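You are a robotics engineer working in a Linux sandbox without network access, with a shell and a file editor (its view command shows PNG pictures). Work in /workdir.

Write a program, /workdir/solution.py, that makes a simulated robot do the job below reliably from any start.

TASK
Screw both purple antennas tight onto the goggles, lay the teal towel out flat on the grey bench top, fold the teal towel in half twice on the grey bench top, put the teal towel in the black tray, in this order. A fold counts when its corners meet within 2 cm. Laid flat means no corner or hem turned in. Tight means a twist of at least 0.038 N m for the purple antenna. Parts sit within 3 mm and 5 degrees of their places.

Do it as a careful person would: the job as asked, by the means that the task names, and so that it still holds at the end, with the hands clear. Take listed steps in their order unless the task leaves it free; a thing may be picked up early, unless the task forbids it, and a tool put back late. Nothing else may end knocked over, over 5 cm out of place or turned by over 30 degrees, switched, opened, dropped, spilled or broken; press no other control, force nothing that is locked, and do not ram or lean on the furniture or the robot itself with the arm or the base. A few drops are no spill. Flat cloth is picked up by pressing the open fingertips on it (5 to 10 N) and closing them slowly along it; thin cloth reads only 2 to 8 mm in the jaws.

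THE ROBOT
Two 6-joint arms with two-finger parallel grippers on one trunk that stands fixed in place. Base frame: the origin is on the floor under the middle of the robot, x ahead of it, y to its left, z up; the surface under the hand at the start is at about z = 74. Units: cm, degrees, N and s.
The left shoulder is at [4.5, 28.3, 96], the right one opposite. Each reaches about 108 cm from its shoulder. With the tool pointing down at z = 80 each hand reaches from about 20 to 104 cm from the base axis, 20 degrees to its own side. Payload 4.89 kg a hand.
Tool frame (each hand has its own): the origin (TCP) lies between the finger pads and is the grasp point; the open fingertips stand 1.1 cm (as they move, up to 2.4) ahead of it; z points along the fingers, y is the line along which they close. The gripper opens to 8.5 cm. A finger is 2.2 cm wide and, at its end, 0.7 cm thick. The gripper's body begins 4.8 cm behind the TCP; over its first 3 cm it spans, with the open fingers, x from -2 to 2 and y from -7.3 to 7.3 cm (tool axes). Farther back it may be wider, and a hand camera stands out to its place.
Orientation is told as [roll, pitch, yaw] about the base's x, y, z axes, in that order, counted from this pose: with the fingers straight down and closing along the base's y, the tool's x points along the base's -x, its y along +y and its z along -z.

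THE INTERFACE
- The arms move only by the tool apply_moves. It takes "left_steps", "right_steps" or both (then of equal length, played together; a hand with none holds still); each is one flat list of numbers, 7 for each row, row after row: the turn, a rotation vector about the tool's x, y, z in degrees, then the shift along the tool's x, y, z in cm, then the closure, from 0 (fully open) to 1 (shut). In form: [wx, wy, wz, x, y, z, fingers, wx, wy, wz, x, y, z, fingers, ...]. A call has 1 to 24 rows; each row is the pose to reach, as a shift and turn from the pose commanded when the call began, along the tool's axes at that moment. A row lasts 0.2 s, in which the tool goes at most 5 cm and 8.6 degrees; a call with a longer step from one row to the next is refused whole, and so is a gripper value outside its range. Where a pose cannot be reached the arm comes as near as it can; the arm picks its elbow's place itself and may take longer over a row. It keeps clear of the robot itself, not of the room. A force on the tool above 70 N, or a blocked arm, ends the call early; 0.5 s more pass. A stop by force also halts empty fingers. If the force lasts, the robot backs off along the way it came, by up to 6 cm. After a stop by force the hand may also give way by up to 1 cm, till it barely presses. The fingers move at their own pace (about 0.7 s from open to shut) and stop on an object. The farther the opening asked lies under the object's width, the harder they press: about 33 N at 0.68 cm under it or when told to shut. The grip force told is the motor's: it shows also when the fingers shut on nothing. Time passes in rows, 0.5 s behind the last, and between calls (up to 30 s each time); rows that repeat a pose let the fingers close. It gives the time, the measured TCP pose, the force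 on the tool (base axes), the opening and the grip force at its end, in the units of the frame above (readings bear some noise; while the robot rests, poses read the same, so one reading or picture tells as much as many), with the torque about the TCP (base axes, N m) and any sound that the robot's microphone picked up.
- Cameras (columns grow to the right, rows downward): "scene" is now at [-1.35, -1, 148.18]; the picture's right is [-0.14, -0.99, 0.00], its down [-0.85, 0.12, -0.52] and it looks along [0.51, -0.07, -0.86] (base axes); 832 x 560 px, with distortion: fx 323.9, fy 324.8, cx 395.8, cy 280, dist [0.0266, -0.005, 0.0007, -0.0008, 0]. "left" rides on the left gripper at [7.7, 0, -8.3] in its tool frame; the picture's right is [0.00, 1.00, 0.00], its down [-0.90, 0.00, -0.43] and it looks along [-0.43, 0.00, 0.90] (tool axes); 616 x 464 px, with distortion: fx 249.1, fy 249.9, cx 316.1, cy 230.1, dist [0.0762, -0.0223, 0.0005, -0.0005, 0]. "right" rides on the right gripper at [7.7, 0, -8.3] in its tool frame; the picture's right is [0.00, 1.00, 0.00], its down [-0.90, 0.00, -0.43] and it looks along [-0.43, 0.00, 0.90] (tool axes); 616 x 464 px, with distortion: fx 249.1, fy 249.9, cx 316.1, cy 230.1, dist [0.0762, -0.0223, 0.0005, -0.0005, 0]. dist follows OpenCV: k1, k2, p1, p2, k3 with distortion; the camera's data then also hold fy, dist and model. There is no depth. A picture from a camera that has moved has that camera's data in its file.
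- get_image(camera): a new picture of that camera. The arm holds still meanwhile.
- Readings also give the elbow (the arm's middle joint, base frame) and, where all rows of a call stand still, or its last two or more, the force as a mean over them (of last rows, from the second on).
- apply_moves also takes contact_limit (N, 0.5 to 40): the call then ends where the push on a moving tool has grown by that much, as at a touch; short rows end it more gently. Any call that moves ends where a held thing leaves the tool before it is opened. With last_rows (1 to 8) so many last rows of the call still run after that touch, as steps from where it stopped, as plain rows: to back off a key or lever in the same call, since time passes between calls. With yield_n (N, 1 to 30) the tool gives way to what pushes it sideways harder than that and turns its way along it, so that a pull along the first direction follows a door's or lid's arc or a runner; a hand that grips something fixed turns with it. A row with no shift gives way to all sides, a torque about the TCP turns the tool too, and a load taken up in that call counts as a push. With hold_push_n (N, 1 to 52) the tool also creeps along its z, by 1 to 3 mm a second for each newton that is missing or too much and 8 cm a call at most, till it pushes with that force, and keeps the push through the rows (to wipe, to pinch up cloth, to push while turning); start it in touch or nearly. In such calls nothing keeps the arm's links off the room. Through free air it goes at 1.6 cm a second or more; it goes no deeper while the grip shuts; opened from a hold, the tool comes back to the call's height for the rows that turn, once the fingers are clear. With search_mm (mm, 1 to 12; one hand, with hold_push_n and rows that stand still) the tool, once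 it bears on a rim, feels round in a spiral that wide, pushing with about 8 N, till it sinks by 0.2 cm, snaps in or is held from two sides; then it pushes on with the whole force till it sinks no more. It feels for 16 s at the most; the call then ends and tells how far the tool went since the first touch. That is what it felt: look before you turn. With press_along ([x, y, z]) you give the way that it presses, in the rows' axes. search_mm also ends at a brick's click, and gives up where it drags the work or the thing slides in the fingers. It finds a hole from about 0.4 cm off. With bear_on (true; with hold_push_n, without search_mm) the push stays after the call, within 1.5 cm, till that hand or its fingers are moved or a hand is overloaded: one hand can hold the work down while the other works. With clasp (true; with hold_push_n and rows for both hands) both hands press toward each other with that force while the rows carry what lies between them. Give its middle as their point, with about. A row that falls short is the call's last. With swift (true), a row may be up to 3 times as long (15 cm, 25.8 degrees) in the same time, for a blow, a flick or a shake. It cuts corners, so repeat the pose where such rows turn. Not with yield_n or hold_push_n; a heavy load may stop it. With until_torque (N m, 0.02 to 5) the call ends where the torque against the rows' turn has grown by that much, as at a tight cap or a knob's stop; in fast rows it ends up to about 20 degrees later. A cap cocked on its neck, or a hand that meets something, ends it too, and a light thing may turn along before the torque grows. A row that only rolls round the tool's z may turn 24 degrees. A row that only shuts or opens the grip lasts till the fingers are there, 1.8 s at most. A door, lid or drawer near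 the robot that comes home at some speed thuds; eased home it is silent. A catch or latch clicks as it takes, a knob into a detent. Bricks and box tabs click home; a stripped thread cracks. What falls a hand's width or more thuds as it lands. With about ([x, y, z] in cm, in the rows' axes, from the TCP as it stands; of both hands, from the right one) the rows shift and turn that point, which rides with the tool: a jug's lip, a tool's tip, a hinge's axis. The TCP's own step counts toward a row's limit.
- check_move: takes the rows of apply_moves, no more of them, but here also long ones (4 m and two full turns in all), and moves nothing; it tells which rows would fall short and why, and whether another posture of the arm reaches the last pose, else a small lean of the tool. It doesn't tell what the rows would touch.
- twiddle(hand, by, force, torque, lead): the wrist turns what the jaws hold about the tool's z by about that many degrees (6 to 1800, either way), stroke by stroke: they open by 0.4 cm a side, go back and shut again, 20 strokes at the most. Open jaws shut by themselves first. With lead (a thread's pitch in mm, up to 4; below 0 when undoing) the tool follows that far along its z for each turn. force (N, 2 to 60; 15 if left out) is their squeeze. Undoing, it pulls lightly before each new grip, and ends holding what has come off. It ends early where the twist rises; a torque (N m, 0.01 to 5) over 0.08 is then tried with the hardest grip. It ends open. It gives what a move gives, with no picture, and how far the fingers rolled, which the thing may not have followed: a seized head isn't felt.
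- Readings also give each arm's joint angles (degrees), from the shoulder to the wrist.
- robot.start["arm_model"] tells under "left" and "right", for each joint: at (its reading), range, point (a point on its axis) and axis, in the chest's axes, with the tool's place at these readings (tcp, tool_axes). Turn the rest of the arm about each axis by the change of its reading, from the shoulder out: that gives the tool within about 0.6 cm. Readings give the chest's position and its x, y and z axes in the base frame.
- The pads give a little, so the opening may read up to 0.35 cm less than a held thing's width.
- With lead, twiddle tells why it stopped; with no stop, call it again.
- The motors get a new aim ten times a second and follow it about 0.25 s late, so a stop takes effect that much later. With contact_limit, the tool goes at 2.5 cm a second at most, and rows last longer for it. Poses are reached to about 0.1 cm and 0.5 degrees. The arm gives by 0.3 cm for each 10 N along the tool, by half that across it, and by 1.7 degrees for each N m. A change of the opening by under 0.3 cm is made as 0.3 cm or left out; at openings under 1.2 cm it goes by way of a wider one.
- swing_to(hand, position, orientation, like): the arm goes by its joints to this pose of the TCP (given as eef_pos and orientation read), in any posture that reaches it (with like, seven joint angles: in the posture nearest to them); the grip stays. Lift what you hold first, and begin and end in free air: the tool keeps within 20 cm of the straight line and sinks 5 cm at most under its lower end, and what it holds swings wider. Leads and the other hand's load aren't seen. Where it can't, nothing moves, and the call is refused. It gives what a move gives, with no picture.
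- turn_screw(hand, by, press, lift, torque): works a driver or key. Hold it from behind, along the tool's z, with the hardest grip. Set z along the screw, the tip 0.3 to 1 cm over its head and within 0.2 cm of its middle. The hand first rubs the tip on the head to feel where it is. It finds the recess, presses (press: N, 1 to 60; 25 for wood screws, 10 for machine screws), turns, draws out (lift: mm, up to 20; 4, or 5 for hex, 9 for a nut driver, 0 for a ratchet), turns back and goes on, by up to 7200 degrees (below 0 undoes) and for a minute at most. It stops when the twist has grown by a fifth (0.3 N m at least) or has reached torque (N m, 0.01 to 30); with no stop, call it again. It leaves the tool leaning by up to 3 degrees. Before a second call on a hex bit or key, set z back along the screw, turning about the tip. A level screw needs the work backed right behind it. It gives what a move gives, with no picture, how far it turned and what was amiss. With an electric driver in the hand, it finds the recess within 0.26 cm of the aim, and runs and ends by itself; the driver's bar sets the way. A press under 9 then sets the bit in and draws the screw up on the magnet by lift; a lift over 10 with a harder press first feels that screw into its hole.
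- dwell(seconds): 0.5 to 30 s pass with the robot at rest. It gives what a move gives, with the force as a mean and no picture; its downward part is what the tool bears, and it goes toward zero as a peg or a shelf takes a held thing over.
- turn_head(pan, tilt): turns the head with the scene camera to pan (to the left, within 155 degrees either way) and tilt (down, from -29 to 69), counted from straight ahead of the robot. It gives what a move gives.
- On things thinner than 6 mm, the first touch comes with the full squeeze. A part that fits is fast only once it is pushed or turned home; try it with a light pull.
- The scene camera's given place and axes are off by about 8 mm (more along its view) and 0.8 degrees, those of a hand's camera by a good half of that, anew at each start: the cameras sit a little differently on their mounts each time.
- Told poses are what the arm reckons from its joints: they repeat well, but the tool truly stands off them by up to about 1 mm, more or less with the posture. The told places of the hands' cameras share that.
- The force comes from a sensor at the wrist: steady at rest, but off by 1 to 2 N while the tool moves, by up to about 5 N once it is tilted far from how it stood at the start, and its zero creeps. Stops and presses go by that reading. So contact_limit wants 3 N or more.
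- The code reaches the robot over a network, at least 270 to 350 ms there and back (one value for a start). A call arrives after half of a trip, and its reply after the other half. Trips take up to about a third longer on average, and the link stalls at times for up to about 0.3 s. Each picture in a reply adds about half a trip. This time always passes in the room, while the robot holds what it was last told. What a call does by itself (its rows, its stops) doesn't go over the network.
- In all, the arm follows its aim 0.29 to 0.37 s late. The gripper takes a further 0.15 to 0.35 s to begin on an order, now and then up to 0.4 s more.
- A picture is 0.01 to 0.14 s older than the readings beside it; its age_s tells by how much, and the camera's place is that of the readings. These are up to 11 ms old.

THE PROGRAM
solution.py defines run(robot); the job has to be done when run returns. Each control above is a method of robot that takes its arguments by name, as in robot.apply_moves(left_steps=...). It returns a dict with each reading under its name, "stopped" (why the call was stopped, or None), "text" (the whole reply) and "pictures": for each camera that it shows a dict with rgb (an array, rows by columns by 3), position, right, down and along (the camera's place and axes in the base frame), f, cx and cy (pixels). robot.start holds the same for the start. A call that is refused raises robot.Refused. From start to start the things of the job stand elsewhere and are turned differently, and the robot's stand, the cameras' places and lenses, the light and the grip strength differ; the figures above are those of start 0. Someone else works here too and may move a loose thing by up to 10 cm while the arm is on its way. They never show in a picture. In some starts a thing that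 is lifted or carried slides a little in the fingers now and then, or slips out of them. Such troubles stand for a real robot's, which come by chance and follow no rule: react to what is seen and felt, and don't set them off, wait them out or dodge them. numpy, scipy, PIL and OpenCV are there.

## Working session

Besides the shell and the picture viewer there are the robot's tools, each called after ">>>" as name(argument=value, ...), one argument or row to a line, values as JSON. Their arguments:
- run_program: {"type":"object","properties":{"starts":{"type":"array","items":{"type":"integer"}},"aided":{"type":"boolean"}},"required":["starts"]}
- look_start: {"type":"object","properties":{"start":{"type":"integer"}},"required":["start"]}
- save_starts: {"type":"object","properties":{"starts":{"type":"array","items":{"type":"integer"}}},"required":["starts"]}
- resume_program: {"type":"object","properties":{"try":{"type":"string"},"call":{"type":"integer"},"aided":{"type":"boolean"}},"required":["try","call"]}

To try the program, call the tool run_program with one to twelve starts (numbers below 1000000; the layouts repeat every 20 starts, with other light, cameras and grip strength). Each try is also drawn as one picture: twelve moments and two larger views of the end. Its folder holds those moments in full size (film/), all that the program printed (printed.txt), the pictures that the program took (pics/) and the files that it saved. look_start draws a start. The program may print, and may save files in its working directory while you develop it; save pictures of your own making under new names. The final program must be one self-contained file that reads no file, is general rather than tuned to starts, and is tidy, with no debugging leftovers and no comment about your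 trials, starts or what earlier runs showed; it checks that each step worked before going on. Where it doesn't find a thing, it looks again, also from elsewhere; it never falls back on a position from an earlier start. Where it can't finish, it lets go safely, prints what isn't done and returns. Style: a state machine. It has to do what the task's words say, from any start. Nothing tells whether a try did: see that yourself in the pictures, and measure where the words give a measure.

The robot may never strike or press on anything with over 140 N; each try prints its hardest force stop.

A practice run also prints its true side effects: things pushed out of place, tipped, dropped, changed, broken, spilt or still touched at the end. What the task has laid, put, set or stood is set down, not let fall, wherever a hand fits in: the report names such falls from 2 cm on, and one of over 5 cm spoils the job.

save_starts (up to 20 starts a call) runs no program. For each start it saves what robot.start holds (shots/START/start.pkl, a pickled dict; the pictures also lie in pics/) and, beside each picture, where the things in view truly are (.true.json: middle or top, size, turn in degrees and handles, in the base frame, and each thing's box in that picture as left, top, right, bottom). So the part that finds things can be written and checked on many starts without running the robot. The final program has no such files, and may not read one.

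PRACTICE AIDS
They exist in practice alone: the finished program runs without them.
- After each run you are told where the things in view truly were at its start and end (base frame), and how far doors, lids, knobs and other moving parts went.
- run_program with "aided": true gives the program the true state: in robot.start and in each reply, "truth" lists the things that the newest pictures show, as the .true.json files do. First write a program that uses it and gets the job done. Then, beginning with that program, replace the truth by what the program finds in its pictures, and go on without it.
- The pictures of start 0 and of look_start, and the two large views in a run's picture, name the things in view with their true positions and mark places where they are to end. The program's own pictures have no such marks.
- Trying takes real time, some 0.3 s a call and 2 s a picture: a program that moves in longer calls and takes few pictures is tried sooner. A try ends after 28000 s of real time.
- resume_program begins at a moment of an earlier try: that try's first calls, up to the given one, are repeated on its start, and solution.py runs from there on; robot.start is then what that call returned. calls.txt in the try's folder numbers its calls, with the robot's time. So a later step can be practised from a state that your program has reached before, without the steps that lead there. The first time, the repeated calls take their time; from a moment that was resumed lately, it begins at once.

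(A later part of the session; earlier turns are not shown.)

>>> run_program(
  starts=[0,1,2,4,6,7,8,9,12,14,17,19],
  aided=true,
)

```text
start 0: the program ran to its end; ended at 294 s after 137 calls; force stops 0; side effects: none; picture: runs/029_start0/film.png
truly, at the start (base frame, cm): video goggles middle [31.5, -10.3, 76.6], turned 123.0 degrees; purple antenna middle [56.8, -22.8, 74.8], turned 45.0 degrees; purple antenna middle [51.7, -28.4, 74.8], turned 152.0 degrees; teal towel middle [47.5, 4.2, 76.1], its own corners [[45.8, 6.1, 74.3], [38.9, -5.5, 74.7], [64.9, 5.4, 74.3], [40.1, 15.3, 75.2]], 32% lying open; grey bench top top [54.9, 26.0, 74.0], turned -90.0 degrees; black tray top [38.9, -41.8, 74.4], turned -90.0 degrees; antenna holder middle [48.9, -19.0, 74.9], turned -90.0 degrees; black tray middle [38.9, -41.8, 75.7], turned -90.0 degrees
truly, at the end (base frame, cm): video goggles middle [31.5, -10.3, 76.6], turned 123.0 degrees; purple antenna middle [56.8, -22.8, 74.8], turned 45.0 degrees; purple antenna middle [51.7, -28.4, 74.8], turned 152.0 degrees; teal towel middle [40.5, -42.4, 76.0], its own corners [[50.0, -47.9, 75.3], [50.4, -47.6, 75.8], [49.8, -48.9, 76.4], [48.3, -48.6, 74.7]], 25% lying open; grey bench top top [54.9, 26.0, 74.0], turned -90.0 degrees; black tray top [38.9, -41.8, 74.4], turned -90.0 degrees; black tray middle [38.9, -41.8, 75.7], turned -90.0 degrees; antenna holder middle [48.9, -19.0, 74.9], turned -90.0 degrees
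done 8

start 1: the program ran to its end; ended at 293 s after 130 calls; force stops 0; side effects: none; picture: runs/029_start1/film.png
truly, at the start (base frame, cm): video goggles middle [41.7, -35.2, 76.6], turned 88.0 degrees; purple antenna middle [50.4, -43.4, 74.8], turned 168.0 degrees; purple antenna middle [33.3, -27.5, 74.8], turned -95.0 degrees; teal towel middle [51.1, -10.5, 76.5], its own corners [[49.5, -8.0, 74.3], [43.7, -19.6, 74.9], [57.8, -6.9, 74.3], [43.0, 0.7, 74.3]], 24% lying open; grey bench top top [59.9, 11.0, 74.0], turned -90.0 degrees; black tray top [43.9, -56.8, 74.4], turned -90.0 degrees; antenna holder middle [53.9, -34.0, 74.9], turned -90.0 degrees; black tray middle [43.9, -56.8, 75.7], turned -90.0 degrees
truly, at the end (base frame, cm): video goggles middle [41.7, -35.2, 76.6], turned 88.0 degrees; purple antenna middle [50.4, -43.4, 74.8], turned 168.0 degrees; purple antenna middle [33.3, -27.5, 74.8], turned -95.0 degrees; teal towel middle [42.9, -56.5, 76.5], its own corners [[38.5, -67.2, 74.9], [52.0, -62.8, 74.7], [46.6, -62.5, 76.1], [50.3, -64.2, 74.7]], 23% lying open; grey bench top top [59.9, 11.0, 74.0], turned -90.0 degrees; black tray top [43.9, -56.8, 74.4], turned -90.0 degrees; black tray middle [43.9, -56.8, 75.7], turned -90.0 degrees; folded orange t-shirt middle [44.3, 73.2, 77.1], turned -89.0 degrees; antenna holder middle [53.9, -34.0, 74.9], turned -90.0 degrees; folded orange t-shirt middle [45.2, 73.7, 75.0], turned -91.0 degrees
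done 5

start 2: the program ran to its end; ended at 345 s after 163 calls; force stops 1, the hardest at 70 N; side effects: pit towel is still touched; picture: runs/029_start2/film.png
truly, at the start (base frame, cm): video goggles middle [49.7, -9.7, 76.6], turned -178.0 degrees; purple antenna middle [64.6, -17.9, 74.8], turned 125.0 degrees; purple antenna middle [64.9, -11.2, 75.5], turned -130.0 degrees; teal towel middle [53.7, 11.9, 76.6], its own corners [[51.4, 15.5, 74.3], [46.9, 2.2, 74.9], [61.7, 16.2, 74.9], [45.5, 23.1, 74.3]], 24% lying open; grey bench top top [69.9, 31.0, 74.0], turned -90.0 degrees; black tray top [53.9, -36.8, 74.4], turned -90.0 degrees; black tray middle [53.9, -36.8, 75.7], turned -90.0 degrees; antenna holder middle [62.3, -10.2, 74.9], turned -90.0 degrees
truly, at the end (base frame, cm): video goggles middle [49.7, -9.7, 76.6], turned -178.0 degrees; purple antenna middle [64.9, -11.2, 75.5], turned -130.0 degrees; teal towel middle [64.2, 22.4, 76.6], its own corners [[59.0, 8.9, 74.3], [54.8, 37.0, 74.4], [54.9, 37.2, 74.9], [58.5, 8.9, 74.8]], 39% lying open; grey bench top top [69.9, 31.0, 74.0], turned -90.0 degrees; antenna holder middle [62.3, -10.2, 74.9], turned -90.0 degrees
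setback 1 a move was stopped: stopped in row 9 (le

start 4: the program ran to its end; ended at 267 s after 126 calls; force stops 0; side effects: pit towel is still touched; picture: runs/029_start4/film.png
truly, at the start (base frame, cm): video goggles middle [49.9, -23.1, 76.6], turned -72.0 degrees; purple antenna middle [71.1, -24.3, 74.8], turned -41.0 degrees; purple antenna middle [69.8, -29.9, 74.8], turned -108.0 degrees; teal towel middle [56.0, -4.2, 76.3], its own corners [[54.9, -2.5, 74.3], [50.1, -14.2, 74.3], [65.8, 0.5, 74.3], [46.8, 5.4, 74.3]], 26% lying open; grey bench top top [69.9, 16.0, 74.0], turned -90.0 degrees; black tray top [53.9, -51.8, 74.4], turned -90.0 degrees; black tray middle [53.9, -51.8, 75.7], turned -90.0 degrees; antenna holder middle [63.9, -29.0, 74.9], turned -90.0 degrees
truly, at the end (base frame, cm): video goggles middle [49.9, -23.1, 76.6], turned -72.0 degrees; teal towel middle [64.4, 24.6, 76.3], its own corners [[53.8, 32.6, 75.9], [55.4, 24.7, 76.5], [66.9, 13.0, 74.3], [53.4, 32.3, 74.5]], 27% lying open; grey bench top top [69.9, 16.0, 74.0], turned -90.0 degrees; black tray top [53.9, -51.8, 74.4], turned -90.0 degrees
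setback 1 the towel is not in the fingers

start 6: the program ran to its end; ended at 334 s after 159 calls; force stops 0; side effects: none; picture: runs/029_start6/film.png
truly, at the start (base frame, cm): video goggles middle [35.1, -13.2, 76.6], turned -1.0 degrees; purple antenna middle [56.4, -17.9, 74.8], turned -121.0 degrees; purple antenna middle [54.5, -13.9, 74.8], turned -132.0 degrees; teal towel middle [47.1, 2.4, 76.3], its own corners [[46.2, 4.3, 74.3], [39.3, -5.7, 74.6], [57.4, -4.8, 77.1], [40.4, 15.1, 74.3]], 24% lying open; grey bench top top [54.9, 26.0, 74.0], turned -90.0 degrees; black tray top [38.9, -41.8, 74.4], turned -90.0 degrees; antenna holder middle [48.9, -19.0, 74.9], turned -90.0 degrees; black tray middle [38.9, -41.8, 75.7], turned -90.0 degrees
truly, at the end (base frame, cm): video goggles middle [35.1, -13.2, 76.6], turned -1.0 degrees; purple antenna middle [56.4, -17.9, 74.8], turned -121.0 degrees; purple antenna middle [54.5, -13.9, 74.8], turned -132.0 degrees; teal towel middle [38.0, -42.5, 76.2], its own corners [[50.0, -49.3, 74.7], [46.9, -48.5, 74.7], [44.3, -44.2, 74.7], [31.0, -43.4, 74.7]], 26% lying open; grey bench top top [54.9, 26.0, 74.0], turned -90.0 degrees; black tray top [38.9, -41.8, 74.4], turned -90.0 degrees; black tray middle [38.9, -41.8, 75.7], turned -90.0 degrees; antenna holder middle [48.9, -19.0, 74.9], turned -90.0 degrees
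done 3

start 7: the program ran to its end; ended at 423 s after 184 calls; force stops 3, the hardest at 70 N; side effects: none; picture: runs/029_start7/film.png
truly, at the start (base frame, cm): video goggles middle [40.3, -16.4, 76.6], turned -66.0 degrees; purple antenna middle [61.2, -15.4, 74.8], turned -148.0 degrees; purple antenna middle [63.6, -30.1, 74.8], turned 36.0 degrees; teal towel middle [56.4, -2.0, 76.4], its own corners [[54.9, 0.9, 74.3], [48.9, -10.9, 75.0], [63.9, -0.2, 74.3], [48.6, 9.6, 74.3]], 24% lying open; grey bench top top [64.9, 21.0, 74.0], turned -90.0 degrees; black tray top [48.9, -46.8, 74.4], turned -90.0 degrees; antenna holder middle [58.9, -24.0, 74.9], turned -90.0 degrees; black tray middle [48.9, -46.8, 75.7], turned -90.0 degrees
truly, at the end (base frame, cm): video goggles middle [40.3, -16.4, 76.6], turned -66.0 degrees; purple antenna middle [61.2, -15.4, 74.8], turned -148.0 degrees; purple antenna middle [63.6, -30.1, 74.8], turned 36.0 degrees; teal towel middle [50.0, -47.4, 76.0], its own corners [[58.4, -48.0, 74.7], [61.4, -51.7, 75.4], [61.7, -53.3, 74.8], [59.5, -49.8, 74.8]], 27% lying open; grey bench top top [64.9, 21.0, 74.0], turned -90.0 degrees; black tray top [48.9, -46.8, 74.4], turned -90.0 degrees; black tray middle [48.9, -46.8, 75.7], turned -90.0 degrees; antenna holder middle [58.9, -24.0, 74.9], turned -90.0 degrees; folded orange t-shirt middle [49.4, 83.2, 77.1], turned -89.0 degrees
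done 11

start 8: the program ran to its end; ended at 296 s after 138 calls; force stops 1, the hardest at 70 N; side effects: none; picture: runs/029_start8/film.png
truly, at the start (base frame, cm): video goggles middle [43.9, -14.4, 76.6], turned 91.0 degrees; purple antenna middle [68.0, -19.1, 74.8], turned -11.0 degrees; purple antenna middle [59.5, -23.6, 75.4], turned 4.0 degrees; teal towel middle [51.7, 3.7, 76.6], its own corners [[50.4, 6.2, 74.3], [44.9, -5.7, 74.4], [57.4, -6.0, 78.8], [44.0, 16.4, 74.3]], 24% lying open; grey bench top top [64.9, 26.0, 74.0], turned -90.0 degrees; black tray top [48.9, -41.8, 74.4], turned -90.0 degrees; black tray middle [48.9, -41.8, 75.7], turned -90.0 degrees; antenna holder middle [60.7, -17.4, 74.9], turned -88.0 degrees
truly, at the end (base frame, cm): video goggles middle [43.9, -14.4, 76.6], turned 91.0 degrees; purple antenna middle [68.0, -19.1, 74.8], turned -11.0 degrees; purple antenna middle [59.5, -23.6, 75.4], turned 4.0 degrees; teal towel middle [49.7, -42.0, 76.0], its own corners [[60.8, -47.6, 74.7], [60.5, -44.1, 74.9], [59.2, -43.9, 74.7], [61.7, -45.8, 75.0]], 26% lying open; grey bench top top [64.9, 26.0, 74.0], turned -90.0 degrees; black tray top [48.9, -41.8, 74.4], turned -90.0 degrees; black tray middle [48.9, -41.8, 75.7], turned -90.0 degrees; antenna holder middle [60.7, -17.4, 74.9], turned -88.0 degrees
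done 7

start 9: the program ran to its end; ended at 186 s after 92 calls; force stops 1, the hardest at 70 N; side effects: pit towel is still touched; picture: runs/029_start9/film.png
truly, at the start (base frame, cm): video goggles middle [41.3, -12.8, 76.6], turned 125.0 degrees; purple antenna middle [65.5, -11.7, 74.8], turned -101.0 degrees; purple antenna middle [65.2, -23.1, 74.8], turned -47.0 degrees; teal towel middle [59.8, 7.8, 76.5], its own corners [[59.6, 10.8, 74.3], [50.8, 0.2, 74.6], [67.2, 10.9, 75.0], [56.1, 22.1, 74.3]], 24% lying open; grey bench top top [64.9, 26.0, 74.0], turned -90.0 degrees; black tray top [48.9, -41.8, 74.4], turned -90.0 degrees; antenna holder middle [58.9, -19.0, 74.9], turned -90.0 degrees; black tray middle [48.9, -41.8, 75.7], turned -90.0 degrees
truly, at the end (base frame, cm): video goggles middle [41.3, -12.8, 76.6], turned 125.0 degrees; purple antenna middle [65.5, -11.7, 74.8], turned -101.0 degrees; teal towel middle [61.5, 16.3, 76.1], its own corners [[57.2, 2.2, 74.8], [49.8, 30.2, 74.5], [49.3, 28.2, 74.3], [58.6, 1.0, 74.3]], 42% lying open; grey bench top top [64.9, 26.0, 74.0], turned -90.0 degrees; antenna holder middle [58.9, -19.0, 74.9], turned -90.0 degrees
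setback 1 a move was stopped: stopped in row 7 (le

start 12: the program ran to its end; ended at 328 s after 155 calls; force stops 0; side effects: none; picture: runs/029_start12/film.png
truly, at the start (base frame, cm): video goggles middle [30.9, -9.5, 76.6], turned 79.0 degrees; purple antenna middle [51.4, -3.9, 74.8], turned 28.0 degrees; purple antenna middle [52.3, -22.7, 74.8], turned -109.0 degrees; teal towel middle [51.4, 15.7, 76.4], its own corners [[50.3, 19.3, 74.3], [42.4, 7.8, 74.6], [59.1, 18.6, 75.6], [47.8, 30.5, 74.3]], 26% lying open; grey bench top top [54.9, 31.0, 74.0], turned -90.0 degrees; black tray top [38.9, -36.8, 74.4], turned -90.0 degrees; antenna holder middle [48.9, -14.0, 74.9], turned -90.0 degrees; black tray middle [38.9, -36.8, 75.7], turned -90.0 degrees
truly, at the end (base frame, cm): video goggles middle [30.9, -9.5, 76.6], turned 79.0 degrees; purple antenna middle [51.4, -3.9, 74.8], turned 28.0 degrees; purple antenna middle [52.3, -22.7, 74.8], turned -109.0 degrees; teal towel middle [61.6, 28.0, 75.5], its own corners [[64.9, 15.0, 74.3], [51.1, 34.9, 74.3], [51.3, 35.2, 74.9], [50.6, 36.2, 77.6]], 32% lying open; grey bench top top [54.9, 31.0, 74.0], turned -90.0 degrees; black tray top [38.9, -36.8, 74.4], turned -90.0 degrees
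setback 2 a move was stopped: the arm fell short

start 14: the program ran to its end; ended at 415 s after 182 calls; force stops 0; side effects: none; picture: runs/029_start14/film.png
truly, at the start (base frame, cm): video goggles middle [49.6, -26.7, 76.6], turned 130.0 degrees; purple antenna middle [78.3, -28.1, 74.8], turned -80.0 degrees; purple antenna middle [61.1, -37.1, 74.8], turned 40.0 degrees; teal towel middle [68.0, -9.2, 76.5], its own corners [[66.9, -6.7, 74.3], [59.9, -17.9, 74.6], [77.8, -15.8, 74.9], [61.5, 3.0, 74.3]], 26% lying open; grey bench top top [74.9, 11.0, 74.0], turned -90.0 degrees; black tray top [58.9, -56.8, 74.4], turned -90.0 degrees; antenna holder middle [68.9, -34.0, 74.9], turned -90.0 degrees; black tray middle [58.9, -56.8, 75.7], turned -90.0 degrees
truly, at the end (base frame, cm): video goggles middle [49.6, -26.7, 76.6], turned 130.0 degrees; purple antenna middle [78.3, -28.1, 74.8], turned -80.0 degrees; purple antenna middle [61.1, -37.1, 74.8], turned 40.0 degrees; teal towel middle [60.1, -57.5, 76.0], its own corners [[67.9, -64.2, 75.4], [69.6, -62.8, 75.4], [70.1, -61.8, 76.5], [67.6, -64.2, 74.7]], 24% lying open; grey bench top top [74.9, 11.0, 74.0], turned -90.0 degrees; black tray top [58.9, -56.8, 74.4], turned -90.0 degrees; black tray middle [58.9, -56.8, 75.7], turned -90.0 degrees; antenna holder middle [68.9, -34.0, 74.9], turned -90.0 degrees; folded orange t-shirt middle [59.4, 73.2, 77.1], turned -89.0 degrees; folded orange t-shirt middle [60.2, 73.7, 75.0], turned -91.0 degrees
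done 1

start 17: the program ran to its end; ended at 229 s after 112 calls; force stops 4, the hardest at 70 N; side effects: none; picture: runs/029_start17/film.png
truly, at the start (base frame, cm): video goggles middle [35.4, -25.6, 76.6], turned 1.0 degrees; purple antenna middle [46.6, -14.6, 74.8], turned 60.0 degrees; purple antenna middle [57.6, -21.0, 74.8], turned 7.0 degrees; teal towel middle [53.0, -1.1, 76.6], its own corners [[52.4, 1.2, 74.3], [44.0, -9.0, 74.7], [60.8, -0.2, 75.3], [49.3, 14.2, 74.3]], 25% lying open; grey bench top top [59.9, 21.0, 74.0], turned -90.0 degrees; black tray top [43.9, -46.8, 74.4], turned -90.0 degrees; antenna holder middle [53.9, -24.0, 74.9], turned -90.0 degrees; black tray middle [43.9, -46.8, 75.7], turned -90.0 degrees
truly, at the end (base frame, cm): video goggles middle [35.4, -25.6, 76.6], turned 1.0 degrees; purple antenna middle [46.0, -15.5, 74.8], turned 69.0 degrees; purple antenna middle [57.6, -21.0, 74.8], turned 7.0 degrees; teal towel middle [62.8, 13.0, 74.6], its own corners [[50.4, 25.0, 74.3], [55.2, -4.2, 74.3], [54.6, -1.0, 75.8], [50.0, 26.8, 74.3]], 52% lying open; grey bench top top [59.9, 21.0, 74.0], turned -90.0 degrees; antenna holder middle [53.9, -24.0, 74.9], turned -90.0 degrees
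setback 1 a move was stopped: the arm fell short

start 19: the program ran to its end; ended at 224 s after 107 calls; force stops 0; side effects: pit towel is still touched; picture: runs/029_start19/film.png
truly, at the start (base frame, cm): video goggles middle [55.5, -4.1, 76.6], turned 6.0 degrees; purple antenna middle [47.3, -15.0, 74.8], turned -129.0 degrees; purple antenna middle [76.9, -23.5, 74.8], turned -114.0 degrees; teal towel middle [61.7, 16.2, 76.4], its own corners [[60.7, 19.0, 74.3], [54.9, 6.8, 74.7], [67.4, 7.8, 78.3], [57.8, 31.1, 74.3]], 23% lying open; grey bench top top [74.9, 31.0, 74.0], turned -90.0 degrees; black tray top [58.9, -36.8, 74.4], turned -90.0 degrees; antenna holder middle [68.9, -14.0, 74.9], turned -90.0 degrees; black tray middle [58.9, -36.8, 75.7], turned -90.0 degrees
truly, at the end (base frame, cm): video goggles middle [55.5, -4.1, 76.6], turned 6.0 degrees; purple antenna middle [47.3, -15.0, 74.8], turned -129.0 degrees; purple antenna middle [76.9, -23.5, 74.8], turned -114.0 degrees; teal towel middle [62.8, 33.9, 75.2], its own corners [[52.5, 42.7, 74.3], [51.5, 37.5, 74.9], [51.6, 37.2, 74.3], [52.4, 41.4, 74.8]], 29% lying open; grey bench top top [74.9, 31.0, 74.0], turned -90.0 degrees; black tray top [58.9, -36.8, 74.4], turned -90.0 degrees
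setback 2 the fingers met something on their way d
```

```bash
cd /workdir; for s in 0 1 2 4 6 7 8 9 12 14 17 19; do echo "== $s"; grep -E "^(variant|START|GRIP|MID|SET|FOLD2|SGRIP|STOWED|FREE|STOP|STATE [12])" runs/029_start$s/log.txt | sed -e 's/np.float64//g; s/max /m/' | cut -c1-135; done
```

```text
== 0
variant 8 {'delta': 0.6, 'slack': 0.0, 'arc': 0.3, 'rarc': 2.0} 37.0 7.590941156007315
STATE 1 t 188 sides [21.9 30.2 21.5 29.4] misfit 1.6 creased 12.6 area 646 []
STATE 1 t 206 sides [21.7 30.  20.9 29.6] misfit 1.2 creased 9.7 area 638 []
START C(0.2 0.1 0.3) D(0.6 -0.0 3.1) B(-26.8 -0.3 1.2) A(-29.1 -0.0 1.2) m29.8 (0.5, 77.1) F 0.7
GRIP C(-0.6 -0.5 0.3) D(-0.1 -0.7 2.9) B(-27.8 1.0 3.1) A(-28.6 0.5 4.0) m28.5 (0.46, 78.6) F 1.4
MID C(-0.7 -0.5 0.3) D(-0.2 -0.6 3.0) B(-3.9 1.8 8.1) A(-3.1 1.3 9.1) m4.4 (0.23, 84.0) F 4.7
SET C(-0.7 -0.5 0.3) D(-0.2 -0.5 2.0) B(-2.1 1.8 3.9) A(-1.2 1.4 4.9) m3.0 (0.26, 78.9) F 3.2
FOLD2 C(-0.7 -0.5 0.3) D(-0.0 -0.6 1.7) B(-0.7 -0.8 2.4) A(0.2 -0.0 2.4) m1.2 (0.26, 78.6) F 1.9
STATE 2 t 247 sides [15.1 22.4 16.6 21.7] misfit 0.8 creased 0.9 area 344 []
SGRIP C(-3.4 0.1 0.3) D(-4.2 -0.1 1.2) B(-4.2 -0.5 2.0) A(-3.6 0.5 2.2) m1.2 (0.21, 81.2) F 1.0
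STOWED C(8.7 -4.8 0.6) D(10.1 -4.3 0.7) B(10.6 -3.8 1.0) A(10.1 -4.2 1.3) m2.1 (0.22, 79.7) F 0.9
FREE C(9.4 -6.8 0.7) D(11.1 -6.1 1.3) B(11.5 -5.8 1.8) A(10.9 -7.1 2.4) m2.3 (0.25, 78.4) F 0.9
== 1
variant 5 {'delta': 0.6, 'slack': 0.8, 'arc': 0.3, 'rarc': 1.0} 37.0 -16.605238887635778
STATE 1 t 198 sides [30.7 21.9 29.7 21.7] misfit 0.8 creased 2.4 area 657 []
START C(0.4 0.6 0.3) D(-1.3 0.4 0.3) B(-26.6 -0.7 2.5) A(-30.8 0.3 0.5) m31.2 (0.51, 76.5) F 0.7
GRIP C(0.3 1.6 0.3) D(-1.6 0.9 0.3) B(-27.3 -0.6 3.0) A(-30.4 0.6 2.4) m30.7 (0.47, 79.3) F 2.2
MID C(0.3 1.6 0.3) D(-1.6 0.9 0.3) B(-1.6 7.6 1.5) A(-4.3 2.1 9.0) m6.7 (0.24, 84.3) F 2.9
SET C(0.3 1.6 0.3) D(-1.6 0.9 0.3) B(-1.6 7.6 1.5) A(-2.4 2.2 4.8) m6.7 (0.26, 78.8) F 2.6
FOLD2 C(0.3 1.6 0.3) D(-1.6 0.9 0.3) B(-1.6 7.6 1.5) A(-1.6 1.2 1.4) m6.7 (0.26, 78.5) F 3.4
STATE 2 t 244 sides [15.5 23.1 16.1 20.1] misfit 1.1 creased 9.0 area 335 []
SGRIP C(-2.0 1.6 0.4) D(-2.7 1.1 0.3) B(-1.3 6.2 2.9) A(-4.9 2.3 2.2) m5.3 (0.24, 80.7) F 0.5
STOWED C(7.1 -6.4 0.7) D(-5.5 -10.4 1.0) B(2.7 -5.7 2.4) A(8.1 -3.8 1.4) m15.1 (0.21, 80.1) F 0.9
FREE C(6.4 -7.4 0.7) D(-5.4 -10.4 0.9) B(2.7 -5.7 2.1) A(8.1 -6.0 0.7) m14.2 (0.23, 79.7) F 0.4
== 2
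variant 4 {'delta': 0.6, 'slack': 0.0, 'arc': 0.3, 'rarc': 1.0} 39.2 6.253764637518636
STOP stopped in row 11 (left hand): the force on the tool passed its limit at 70 N (the readings are from after the stop); the commande
STATE 1 t 321 sides [21.7 29.7 21.8 29.6] misfit 0.7 creased 0.3 area 649 []
START C(0.1 -0.0 0.4) D(-0.1 -0.3 0.9) B(-28.2 0.1 0.9) A(-29.7 0.2 0.3) m29.8 (0.51, 76.0) F 0.4
GRIP C(-0.1 0.4 0.4) D(0.0 0.5 0.9) B(-28.2 1.6 2.8) A(-29.2 2.5 0.3) m29.3 (0.46, 78.9) F 0.5
STOP stopped in row 9 (left hand): the held thing left the tool; the commanded pose is now the measured one 
SETBACK a move was stopped: stopped in row 9 (left hand): the held thing left the tool; the commanded pose is now the measured one t 34
== 4
variant 4 {'delta': 0.6, 'slack': 0.0, 'arc': 0.3, 'rarc': 1.0} 39.2 -4.718827479165407
STATE 1 t 238 sides [21.9 30.2 21.6 29.1] misfit 1.2 creased 0.0 area 645 []
START C(0.2 0.0 0.7) D(0.2 0.2 2.5) B(-28.3 -0.2 0.9) A(-29.4 -0.2 0.3) m29.6 (0.51, 76.5) F 0.4
GRIP C(0.1 0.3 0.5) D(0.4 0.7 2.0) B(-28.0 1.1 2.8) A(-28.9 1.9 0.3) m29.4 (0.47, 78.8) F 2.5
SETBACK the towel is not in the fingers t 266.1 [53.83, 29.49, 82.56] [0.2, 55.5, 133.9] F [-2.2, -2.0, -1.7] w 0.07 gf 42.0  t 266.1 [
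== 6
variant 3 {'delta': 0.6, 'slack': 0.8, 'arc': 1.3, 'rarc': 0} 37.0 2.750383780047578
STATE 1 t 228 sides [30.1 21.8 29.8 21.6] misfit 0.4 creased 1.1 area 652 []
STATE 1 t 244 sides [30.1 21.5 29.9 21.4] misfit 0.4 creased 1.2 area 644 []
START C(-0.7 0.3 0.5) D(-0.2 0.4 1.2) B(-28.8 0.0 0.8) A(-30.3 0.4 0.3) m30.0 (0.5, 75.8) F 1.1
GRIP C(-0.8 0.8 0.6) D(-0.9 0.7 1.1) B(-29.3 1.0 2.9) A(-29.8 2.2 0.3) m29.0 (0.47, 79.8) F 1.6
MID C(-0.7 0.8 0.6) D(-0.9 0.7 1.1) B(-3.5 2.3 9.2) A(-18.0 12.9 0.3) m21.0 (0.26, 84.1) F 3.1
SET C(-0.7 1.4 0.2) D(-0.8 1.3 0.7) B(-2.3 2.2 4.5) A(-17.9 13.0 0.3) m20.7 (0.28, 78.6) F 2.4
FOLD2 C(-0.7 1.2 0.4) D(-0.8 1.1 1.0) B(0.4 -0.6 3.4) A(-17.9 13.0 0.3) m22.8 (0.3, 78.5) F 2.0
STATE 2 t 285 sides [18.9 21.5 17.6 22.6] misfit 2.4 creased 30.2 area 389 []
SGRIP C(-4.7 1.3 2.2) D(-4.7 1.3 2.6) B(-4.1 -0.3 2.0) A(-16.8 11.2 0.3) m17.1 (0.25, 80.9) F 0.8
STOWED C(5.9 -2.9 0.6) D(7.3 -3.6 0.9) B(10.6 -4.2 1.1) A(-7.9 -1.6 0.7) m18.7 (0.21, 80.0) F 0.7
FREE C(5.4 -2.4 0.7) D(8.0 -6.7 0.7) B(11.1 -7.5 0.7) A(-7.9 -1.6 0.7) m19.9 (0.26, 79.5) F 1.1
== 7
variant 11 {'delta': 0.6, 'slack': 0.8, 'arc': 1.3, 'rarc': 2.0} 37.0 1.8080408421142327
STOP stopped in row 10 (left hand): the force on the tool passed its limit at 70 N (the readings are from after the stop); the commande
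STOP stopped in row 9 (right hand): the held thing left the tool; the commanded pose is now the measured one 
SETBACK a move was stopped: stopped in row 9 (right hand): the held thing left the tool; the commanded pose is now the measured one t 9
STOP stopped in row 7 (left hand): the held thing left the tool; the commanded pose is now the measured one 
STOP stopped in row 5 (left hand): the force on the tool passed its limit at 70 N (the readings are from after the stop); the commanded
STOP stopped in row 13 (left hand): the force on the tool passed its limit at 70 N (the readings are from after the stop); the commande
STATE 1 t 314 sides [30.1 21.7 29.6 21.8] misfit 0.8 creased 2.0 area 648 []
START C(-0.4 0.1 0.5) D(-0.2 0.4 1.0) B(-27.9 -1.4 2.0) A(-30.0 -0.1 1.2) m29.8 (0.5, 76.4) F 0.5
GRIP C(-1.4 -0.3 0.3) D(-0.9 -0.2 0.8) B(-29.0 0.1 4.2) A(-29.2 -0.8 2.8) m28.3 (0.44, 78.9) F 2.0
MID C(-1.4 -0.3 0.3) D(-0.9 -0.1 0.9) B(-2.5 1.3 9.8) A(-4.4 1.6 10.5) m3.8 (0.22, 84.5) F 4.0
SET C(-1.2 -0.3 0.3) D(-0.7 -0.0 0.7) B(-1.5 1.3 5.1) A(-2.8 1.7 6.0) m2.7 (0.24, 80.1) F 5.8
FOLD2 C(-1.3 -0.3 0.3) D(-0.7 -0.0 0.7) B(2.2 -2.1 0.9) A(1.1 -1.4 1.5) m3.9 (0.3, 77.4) F 4.1
STATE 2 t 358 sides [17.6 22.9 17.5 21.3] misfit 1.0 creased 0.5 area 382 []
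SGRIP C(-2.8 0.0 2.5) D(-2.7 0.2 3.4) B(-1.7 -1.9 1.4) A(-2.4 -1.2 3.3) m2.3 (0.24, 80.9) F 0.4
STOWED C(9.8 -3.0 1.3) D(9.6 -3.0 2.3) B(11.5 -4.6 0.8) A(11.1 -3.3 2.3) m2.5 (0.23, 79.9) F 0.4
FREE C(9.5 -1.2 0.7) D(10.6 -3.0 0.8) B(12.8 -6.5 0.8) A(12.5 -4.9 1.4) m6.2 (0.27, 78.4) F 0.3
== 8
variant 7 {'delta': 0.6, 'slack': 0.8, 'arc': 1.3, 'rarc': 1.0} 37.0 4.198977323974869
STOP stopped in row 12 (left hand): the force on the tool passed its limit at 70 N (the readings are from after the stop); the commande
STATE 1 t 205 sides [21.9 30.  21.4 30.2] misfit 0.5 creased 0.0 area 655 []
START C(-0.6 0.1 0.3) D(-0.1 0.1 1.1) B(-28.5 -0.5 0.9) A(-30.3 -0.5 0.3) m30.2 (0.51, 75.6) F 0.6
GRIP C(-0.9 -0.1 0.3) D(-0.5 -0.1 1.0) B(-29.3 0.5 3.8) A(-30.0 -0.2 2.7) m29.5 (0.48, 78.6) F 2.1
MID C(-0.8 -0.1 0.3) D(-0.4 -0.1 1.1) B(-2.6 1.5 8.8) A(-3.1 2.0 9.5) m3.4 (0.23, 83.8) F 3.3
SET C(-0.7 0.0 0.2) D(-0.2 -0.1 0.7) B(-1.6 1.7 4.1) A(-2.1 2.1 4.8) m2.9 (0.23, 79.1) F 2.7
FOLD2 C(-0.7 0.0 0.3) D(-0.3 -0.1 0.8) B(3.2 0.5 0.6) A(1.4 -0.7 2.1) m3.9 (0.3, 77.4) F 3.4
STATE 2 t 250 sides [22.6 16.9 22.1 17.4] misfit 0.8 creased 0.5 area 379 []
SGRIP C(-2.5 0.3 2.3) D(-2.5 -0.1 3.6) B(-0.8 0.0 1.8) A(-2.1 -0.7 3.4) m1.7 (0.24, 80.8) F 0.4
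STOWED C(9.7 -2.9 1.2) D(10.2 -2.7 2.7) B(10.1 -4.5 1.0) A(10.9 -3.1 2.5) m1.8 (0.22, 80.0) F 0.9
FREE C(10.3 -2.1 0.7) D(11.6 -2.3 0.9) B(11.9 -5.8 0.7) A(12.8 -4.0 1.0) m4.0 (0.26, 78.4) F 0.6
== 9
variant 9 {'delta': 0.6, 'slack': 0.8, 'arc': 0.3, 'rarc': 2.0} 37.0 5.0230019402929065
STOP stopped in row 8 (left hand): the held thing left the tool; the commanded pose is now the measured one 
STOP stopped in row 4 (left hand): the force on the tool passed its limit at 70 N (the readings are from after the stop); the commanded
STATE 1 t 163 sides [32.1 21.9 30.1 21. ] misfit 0.6 creased 1.6 area 664 []
START C(-2.1 -0.3 0.3) D(-0.1 0.1 0.4) B(-28.6 -0.4 0.9) A(-32.0 -0.4 0.3) m31.8 (0.53, 76.0) F 0.3
GRIP C(-2.3 0.3 0.3) D(-0.4 1.1 0.5) B(-29.8 1.6 3.2) A(-31.7 1.4 0.3) m31.3 (0.48, 79.4) F 0.6
STOP stopped in row 7 (left hand): the held thing left the tool; the commanded pose is now the measured one 
SETBACK a move was stopped: stopped in row 7 (left hand): the held thing left the tool; the commanded pose is now the measured one t 18
== 12
variant 10 {'delta': 0.6, 'slack': 0.0, 'arc': 1.3, 'rarc': 2.0} 37.0 9.014808320835758
STATE 1 t 261 sides [29.6 21.7 30.1 21.8] misfit 0.3 creased 0.6 area 649 []
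STATE 1 t 279 sides [29.7 21.3 30.1 21.6] misfit 0.3 creased 0.2 area 639 []
START C(-0.1 0.1 0.6) D(0.0 0.2 1.6) B(-28.4 0.2 1.3) A(-29.8 0.2 0.3) m29.8 (0.49, 76.1) F 0.4
GRIP C(-0.1 0.7 0.6) D(0.1 0.9 1.3) B(-28.6 1.3 3.4) A(-29.5 1.2 0.3) m29.6 (0.47, 79.2) F 1.0
MID C(-0.1 0.7 0.6) D(0.1 0.9 1.3) B(-3.1 2.0 8.9) A(-20.0 14.3 0.4) m24.2 (0.28, 84.4) F 6.9
SET C(-0.2 0.8 0.3) D(0.0 1.1 0.8) B(-1.9 2.0 3.9) A(-20.1 14.4 0.3) m24.2 (0.3, 79.8) F 1.0
FOLD2 C(-0.2 0.7 0.3) D(0.1 0.9 0.9) B(1.1 0.2 3.6) A(-20.1 14.4 0.3) m25.6 (0.32, 80.0) F 1.5
STATE 2 t 320 sides [20.2 20.1 21.3 22.7] misfit 5.1 creased 34.9 area 407 []
STOP the arm fell short t: 327.0 | left_eef_pos: [42.02, 49.91, 104.19] | left_orientation: [0.0, 0.1, 0.0] | left_ft_force: [0.3, 0.1,
SETBACK a move was stopped: the arm fell short t 327.0 [42.02, 49.91, 104.19] [0.0, 0.1, 0.0] F [0.3, 0.1, -0.2] w 8.50 gf 0.0  t 327.0
== 14
variant 1 {'delta': 0.6, 'slack': 0.8, 'arc': 0.3, 'rarc': 0} 44.2 -9.088335145481544
STATE 1 t 322 sides [21.8 29.9 21.6 29.4] misfit 0.4 creased 2.2 area 645 []
START C(0.2 0.2 0.3) D(0.3 0.2 1.9) B(-27.7 0.1 1.3) A(-29.5 0.5 0.9) m29.8 (0.5, 76.2) F 0.9
GRIP C(0.1 0.8 0.3) D(0.3 1.1 1.5) B(-28.4 1.5 3.0) A(-28.7 1.1 2.5) m28.9 (0.46, 79.1) F 3.1
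MID C(0.1 0.7 0.3) D(0.2 1.1 1.5) B(-3.9 2.1 8.0) A(-4.4 2.5 8.7) m4.8 (0.25, 83.3) F 2.0
SET C(-0.0 0.7 0.3) D(0.1 1.1 1.5) B(-2.1 2.1 3.9) A(-2.5 2.6 4.5) m3.2 (0.27, 78.6) F 3.2
FOLD2 C(0.1 0.7 0.3) D(0.2 1.0 1.4) B(-0.5 0.6 1.8) A(-1.4 0.9 3.4) m1.6 (0.27, 78.2) F 1.8
STATE 2 t 365 sides [22.  16.4 21.7 15.5] misfit 1.0 creased 0.6 area 342 []
SGRIP C(-3.4 1.0 0.3) D(-3.0 1.1 1.0) B(-4.1 0.8 2.0) A(-5.0 0.8 3.5) m2.0 (0.22, 81.2) F 1.0
STOWED C(8.5 -5.0 0.7) D(8.7 -4.9 1.2) B(10.1 -3.6 1.6) A(10.1 -2.5 2.7) m3.0 (0.2, 80.4) F 1.2
FREE C(8.7 -7.4 0.7) D(9.0 -7.4 1.4) B(10.7 -6.0 1.4) A(11.2 -5.0 2.5) m3.5 (0.24, 79.2) F 1.2
== 17
variant 2 {'delta': 0.6, 'slack': 0.0, 'arc': 1.3, 'rarc': 0} 37.0 -8.517119191866037
STOP stopped in row 10 (left hand): the force on the tool passed its limit at 70 N (the readings are from after the stop); the commande
STOP stopped in row 1 (left hand): the force on the tool passed its limit at 70 N (the readings are from after the stop); the commanded
STOP stopped in row 2 (left hand): the force on the tool passed its limit at 70 N (the readings are from after the stop); the commanded
STOP stopped in row 2 (left hand): the force on the tool passed its limit at 70 N (the readings are from after the stop); the commanded
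STATE 1 t 207 sides [31.9 21.7 30.4 20.5] misfit 0.4 creased 2.3 area 654 []
STATE 1 t 224 sides [31.9 21.2 30.1 21.2] misfit 0.5 creased 3.2 area 654 []
START C(-0.2 0.2 0.3) D(-2.1 0.3 0.3) B(-28.4 -0.2 1.8) A(-31.7 -0.2 0.3) m31.4 (0.52, 75.8) F 0.5
STOP the arm fell short t: 228.8 | left_eef_pos: [56.59, -1.95, 89.65] | left_orientation: [0.2, -0.1, 49.9] | left_ft_force: [-0.2, -0
SETBACK a move was stopped: the arm fell short t 228.8 [56.59, -1.95, 89.65] [0.2, -0.1, 49.9] F [-0.2, -0.3, 0.3] w 5.85 gf 0.1  t 228
== 19
variant 10 {'delta': 0.6, 'slack': 0.0, 'arc': 1.3, 'rarc': 2.0} 44.2 11.882746604620156
STATE 1 t 164 sides [30.2 21.7 29.8 21.5] misfit 0.4 creased 0.0 area 653 []
START C(-0.6 -0.1 0.3) D(-0.2 0.0 1.0) B(-28.8 0.0 0.9) A(-30.3 0.1 0.3) m30.1 (0.52, 75.6) F 1.2
GRIP C(-1.0 -0.3 0.3) D(-0.7 -0.4 0.9) B(-29.5 0.9 3.6) A(-30.0 0.4 2.7) m29.3 (0.47, 78.4) F 1.2
MID C(-1.2 -0.3 0.3) D(-0.9 -0.4 0.9) B(-2.8 1.7 8.9) A(-3.2 2.1 9.6) m3.4 (0.21, 83.9) F 0.8
SET C(-1.2 -0.3 0.2) D(-0.9 -0.4 0.7) B(-1.7 1.7 4.2) A(-2.2 2.1 4.9) m2.8 (0.22, 79.5) F 3.5
FOLD2 C(-1.2 -0.3 0.3) D(-0.9 -0.4 0.9) B(4.3 0.7 0.3) A(3.0 0.6 0.9) m5.6 (0.29, 77.6) F 1.8
STATE 2 t 208 sides [17.4 23.1 16.6 21.9] misfit 0.6 creased 0.2 area 378 []
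STOP the arm fell short t: 223.5 | left_eef_pos: [42.12, 49.93, 104.16] | left_orientation: [0.1, 0.1, 0.0] | left_ft_force: [-0.4, -0.
SETBACK the fingers met something on their way down t 223.5 [42.12, 49.93, 104.16] [0.1, 0.1, 0.0] F [-0.4, -0.3, 0.5] w 8.53 gf 0.1  t
```

```bash
cd /workdir; ls runs | sed 's/_start.*//' | uniq -c | tr '\n' ';'; echo; for n in 9 10 11 12 13 14 15; do echo "--- e$n"; cut -c1-190 dev/e$n.py | head -40; done | head -170
```

```text
      1 002;      1 003;      1 004;      1 005;      4 006;      8 007;     12 008;     12 009;     12 010;     12 011;     12 012;     12 013;      1 014;      1 015;     12 016;      1 017;     12 018;      1 019;      1 020;      1 021;      1 022;      1 023;      1 024;      1 025;      1 026;      1 027;      1 028;     12 029;
--- e9
def run(robot):
    global VAR
    A = Arms(robot); s0 = robot.start
    gg = things(s0, "video goggles")[0]["centre"]; VAR = int(abs(gg[0] * 10 + gg[1] * 10)) % 12
    site = TrueSite(s0); W = TowelWork(A, site); log("variant", VAR, site.near, site.right)
    calib(A, LEFT); calib(A, RIGHT)
    place = np.array(things(s0, "teal towel")[0]["centre"][:2]); stage = 0; lays = 0; fails = 0
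    for it in range(12):
        try:
            t = W.look(place); f = t.frame(); sd = np.sort(sides_of(f)); place = np.array([site.near + 15, site.right + 22])
            log("STATE", stage, "t %.0f" % A.reading["t"], "sides", sides_of(f).round(1), "misfit %.1f creased %.1f area %.0f" % (t.misfit(f), t.creased(f), t.area), [round(h[0], 2) for h in
            if stage == 1: oc = W.fold(f, TOWEL_SHORT, 2); stage = 2; continue
            if stage == 2:
                W.stow(f, oc); A.move({RIGHT: A.upright(RIGHT, at(site.tray, 100), 0, 8.5)}); A.view(RIGHT); log("END", tw(A)); print("done", VAR); return
            flat = sd[0] > 28.3 and sd[2] > 42.3 and t.misfit(f) < 1.3 and t.creased(f) < 2
            if flat or (lays >= 2 and t.area > 1200): W.fold(f, TOWEL_LONG, 1); stage = 1; continue
            hems = [h for h in t.long_hems() if h[0] > 0.6]
            if hems:
                best = max(hems, key=lambda h: h[0] - 0.01 * (abs(h[1].angle - 90) + abs(h[2].angle - 90)))
                W.lay_flat(best[1], best[2]); lays += 1; continue
            c = W.free_corner(t)
            for k in range(3):
                c, n = W.draw_out(c)
                if n > 48: break
                W.release([LEFT]); A.move(W.park(RIGHT))
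            W.lay_diagonal(c)
        except Setback as e:
            log("SETBACK", e, brief(A, LEFT), brief(A, RIGHT)); A.view("scene"); fails += 1
            if fails > 1 or stage: print("setback", stage, e); return
            hs = [h for h in HANDS if W.holds(h)]
            if hs: A.play(A.paths({h: A.upright(h, at(A.aim[h].position, 78), A.yaw(h), 0) for h in hs}, 4))
            A.jaws(dict.fromkeys(HANDS, 5)); A.play(A.paths({h: A.aim[h].but(at(A.aim[h].position, 95)) for h in HANDS}, 4))
--- e10
def run(robot):
    global VAR, BITE, LEAN
    A = Arms(robot); s0 = robot.start
    gg = things(s0, "video goggles")[0]["centre"]; VAR = int(abs(gg[0] * 10 + gg[1] * 10)) % 12
    BITE = (0.6, 0.9)[VAR % 2]; LEAN = (0, 30)[VAR // 2 % 2]
    site = TrueSite(s0); site.near = max(site.near, 37.0); W = TowelWork(A, site); log("variant", VAR, "bite", BITE, "lean", LEAN, "stow", VAR % 3, site.near, site.right)
    calib(A, LEFT); calib(A, RIGHT)
    place = np.array(things(s0, "teal towel")[0]["centre"][:2]); stage = 0; lays = 0; fails = 0
    for it in range(10):
        try:
            if A.reading["t"] > 330 and stage == 0: print("slow"); return
            t = W.look(place); f = t.frame(); sd = np.sort(sides_of(f)); place = np.array([site.near + 15, site.right + 22])
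            log("STATE", stage, "t %.0f" % A.reading["t"], "sides", sides_of(f).round(1), "misfit %.1f creased %.1f area %.0f" % (t.misfit(f), t.creased(f), t.area), [round(h[0], 2) for h in
            if stage == 1: oc = W.fold(f, TOWEL_SHORT, 2); stage = 2; continue
            if stage == 2:
                W.stow(f, oc); A.move({RIGHT: A.upright(RIGHT, at(site.tray, 100), 0, 8.5)}); A.view(RIGHT); log("END", tw(A)); print("done", VAR); return
            flat = sd[0] > 28.3 and sd[2] > 42.3 and t.misfit(f) < 1.3 and t.creased(f) < 2
            if flat or (lays >= 2 and t.area > 1200): W.fold(f, TOWEL_LONG, 1); stage = 1; continue
            if t.area > 1100:
                k = max(range(4), key=lambda k: sides_of(f)[k])
                W.lay_flat(corner_of(f, k), corner_of(f, k + 1)); lays += 1; continue
            hems = [h for h in t.long_hems() if h[0] > 0.6]
            if hems:
                best = max(hems, key=lambda h: h[0] - 0.01 * (abs(h[1].angle - 90) + abs(h[2].angle - 90)))
                W.lay_flat(best[1], best[2]); lays += 1; continue
            c = W.free_corner(t)
            for k in range(3):
                c, n = W.draw_out(c)
                if n > 48: break
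                W.release([LEFT]); A.move(W.park(RIGHT))
            W.lay_diagonal(c)
        except Setback as e:
            log("SETBACK", e, brief(A, LEFT), brief(A, RIGHT)); A.view("scene"); fails += 1
            if fails > 1 or stage: print("setback", stage, str(e)[:40]); return
            hs = [h for h in HANDS if W.holds(h)]
            if hs: A.play(A.paths({h: A.upright(h, at(A.aim[h].position, 78), A.yaw(h), 0) for h in hs}, 4))
            A.jaws(dict.fromkeys(HANDS, 5)); A.play(A.paths({h: A.aim[h].but(at(A.aim[h].position, 95)) for h in HANDS}, 4))
--- e11
def run(robot):
    global VAR, BITE, SLOW, DRAG, SBITE
    A = Arms(robot); s0 = robot.start
    gg = things(s0, "video goggles")[0]["centre"]; VAR = int(abs(gg[0] * 10 + gg[1] * 10)) % 12
    BITE = (0.6, 1.5)[VAR % 2]; SLOW = (1, 2)[VAR // 2 % 2]; DRAG = (36, 42, 36)[VAR % 3]; SBITE = (2.3, 2.3, 1.5)[VAR % 3]
    site = TrueSite(s0); site.near = max(site.near, 37.0); W = TowelWork(A, site); log("variant", VAR, "bite", BITE, "slow", SLOW, "drag", DRAG, "sbite", SBITE, site.near, site.right)
    calib(A, LEFT); calib(A, RIGHT)
    if VAR == 8:
        for z in (77, 82, 90, 100, 112):
            for yaw in (0, -135):
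                out = []
                for r in (18, 21, 24, 27, 30, 33):
                    r_ = robot.check_move(right_steps=A.numbers(RIGHT, [Pose((6 + r, -42, z), attitude(yaw), 0)]))
                    out.append("%d:%s" % (r, r_["text"][:60 if r == 18 and z == 77 else 0] + ("X" if "short" in r_["text"] or "meet" in r_["text"] else "ok")))
                log("NEAR", z, yaw, *out)
        log(r_["text"])
    place = np.array(things(s0, "teal towel")[0]["centre"][:2]); stage = 0; lays = 0; fails = 0
    for it in range(10):
        try:
            if A.reading["t"] > 260 and stage == 0: print("slow"); return
            t = W.look(place); f = t.frame(); sd = np.sort(sides_of(f)); place = np.array([site.near + 15, site.right + 22])
            log("STATE", stage, "t %.0f" % A.reading["t"], "sides", sides_of(f).round(1), "misfit %.1f creased %.1f area %.0f" % (t.misfit(f), t.creased(f), t.area), [round(h[0], 2) for h in
            if stage == 1: oc = W.fold(f, TOWEL_SHORT, 2); stage = 2; continue
            if stage == 2:
                W.stow(f, oc); A.move({RIGHT: A.upright(RIGHT, at(site.tray, 100), 0, 8.5)}); A.view(RIGHT); log("END", tw(A)); print("done", VAR); return
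            flat = sd[0] > 28.3 and sd[2] > 41.8 and t.misfit(f) < 1.4 and t.creased(f) < 2
            if flat or (lays >= 2 and t.area > 1200): W.fold(f, TOWEL_LONG, 1); stage = 1; continue
            if t.area > 1100:
                k = max(range(4), key=lambda k: sides_of(f)[k])
                W.lay_flat(corner_of(f, k), corner_of(f, k + 1)); lays += 1; continue
            hems = [h for h in t.long_hems() if h[0] > 0.6]
            if hems:
                best = max(hems, key=lambda h: h[0] - 0.01 * (abs(h[1].angle - 90) + abs(h[2].angle - 90)))
                W.lay_flat(best[1], best[2]); lays += 1; continue
            c = W.free_corner(t)
            for k in range(3):
                c, n = W.draw_out(c)
                if n > 48: break
                W.release([LEFT]); A.move(W.park(RIGHT))
            W.lay_diagonal(c)
--- e12
def run(robot):
    global VAR, BITE, CLOSE, WIGGLE, SHARP, SBITE
    A = Arms(robot); s0 = robot.start
    gg = things(s0, "video goggles")[0]["centre"]; VAR = int(abs(gg[0] * 10 + gg[1] * 10)) % 12
    BITE = (0.6, 0.3)[VAR % 2]; CLOSE = (0.45, 1.6)[VAR // 2 % 2]; SHARP = (0.6, 1.5, 1.5)[VAR % 3]; SBITE = 1.6
    site = TrueSite(s0); site.near = max(site.near, 37.0); W = TowelWork(A, site); log("variant", VAR, "bite", BITE, "close", CLOSE, "sharp", SHARP, site.near, site.right)
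    calib(A, LEFT); calib(A, RIGHT)
    for WIGGLE in (0.1, 0.3, 0.6, 1.2):
        t0 = A.reading["t"]; p = A.aim[LEFT]
        A.play({LEFT: [p.but(opening=w, axes=turn(UP, (-1) ** k * WIGGLE) @ p.axes) for k, w in enumerate((8, 7.5, 7, 6.5, 7, 7.5, 8, 8.5))]})
        log("wiggle", WIGGLE, round(A.reading["t"] - t0, 1))
        if A.reading["t"] - t0 < (3.1 if WIGGLE > 0.1 else 4.0): break
    place = np.array(things(s0, "teal towel")[0]["centre"][:2]); stage = 0; lays = 0; fails = 0
    for it in range(10):
        try:
            if A.reading["t"] > 260 and stage == 0: print("slow"); return
            t = W.look(place); f = t.frame(); sd = np.sort(sides_of(f)); place = np.array([site.near + 15, site.right + 22])
            log("STATE", stage, "t %.0f" % A.reading["t"], "sides", sides_of(f).round(1), "misfit %.1f creased %.1f area %.0f" % (t.misfit(f), t.creased(f), t.area), [round(h[0], 2) for h in
            if stage == 1: oc = W.fold(f, TOWEL_SHORT, 2); stage = 2; continue
            if stage == 2:
                W.stow(f, oc); A.move({RIGHT: A.upright(RIGHT, at(site.tray, 100), 0, 8.5)}); A.view(RIGHT); log("END", tw(A)); print("done", VAR); return
            flat = sd[0] > 28.3 and sd[2] > 41.8 and t.misfit(f) < 1.4 and t.creased(f) < 2
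            if flat or (lays >= 2 and t.area > 1200): W.fold(f, TOWEL_LONG, 1); stage = 1; continue
            if t.area > 1100:
                k = max(range(4), key=lambda k: sides_of(f)[k])
                W.lay_flat(corner_of(f, k), corner_of(f, k + 1)); lays += 1; continue
            hems = [h for h in t.long_hems() if h[0] > 0.6]
            if hems:
                best = max(hems, key=lambda h: h[0] - 0.01 * (abs(h[1].angle - 90) + abs(h[2].angle - 90)))
                W.lay_flat(best[1], best[2]); lays += 1; continue
            c = W.free_corner(t)
            for k in range(3):
                c, n = W.draw_out(c, 0.8 if k else 1.5)
                if n > (45 if k else 48): break
                W.release([LEFT]); A.move(W.park(RIGHT))
            W.lay_diagonal(c)
        except Setback as e:
            log("SETBACK", e, brief(A, LEFT), brief(A, RIGHT)); A.view("scene"); fails += 1
            if fails > 1 or stage: print("setback", stage, str(e)[:40]); return
            hs = [h for h in HANDS if W.holds(h)]
--- e13
BITE, CLOSE, WIGGLE, SHARP, SBITE = 0.6, 0.45, 0.1, 1.5, 1.6
class S: z = 74.0; parking = {LEFT: (42, 50), RIGHT: (45, -30)}
def run(robot):
    A = Arms(robot); W = TowelWork(A, S); calib(A, LEFT); calib(A, RIGHT)
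    t = Towel(A.view(LEFT), 74.6); f = t.frame(); log(f.round(1), tw(A))
    k = min(range(4), key=lambda k: f[k, 1] + f[(k + 1) % 4, 1])
    cs = {LEFT: corner_of(f, k), RIGHT: corner_of(f, k + 1)}
    yaws = {h: azimuth(c.inward) for h, c in cs.items()}
    W.pinch(cs, yaws, 2, 0.8)
    p0 = {h: A.aim[h].position[:2] for h in HANDS}; way = unit(f[k - 1] - f[k])
    def st(s, h, tr, lean=0):
        return {hand: A.upright(hand, at(p0[hand] + s * way + (0.4 * SIDE[hand] * tr, 0), W.height(h)), yaws[hand], 0) for hand in HANDS}
    for s, h, tr in ((2, 5.5, 0), (6, 10, .2), (11, 13, .4), (16, 14, .6), (21, 12, .8), (25.5, 7, 1), (27.5, 2.0, 1)):
        A.move(st(s, h, tr), step=3.0); log(s, h, A.aim[LEFT].position.round(1), tw(A), A.force(LEFT), A.force(RIGHT))
        if s > 20: A.view(LEFT)
        if s in (27.5,): A.view("scene")
```

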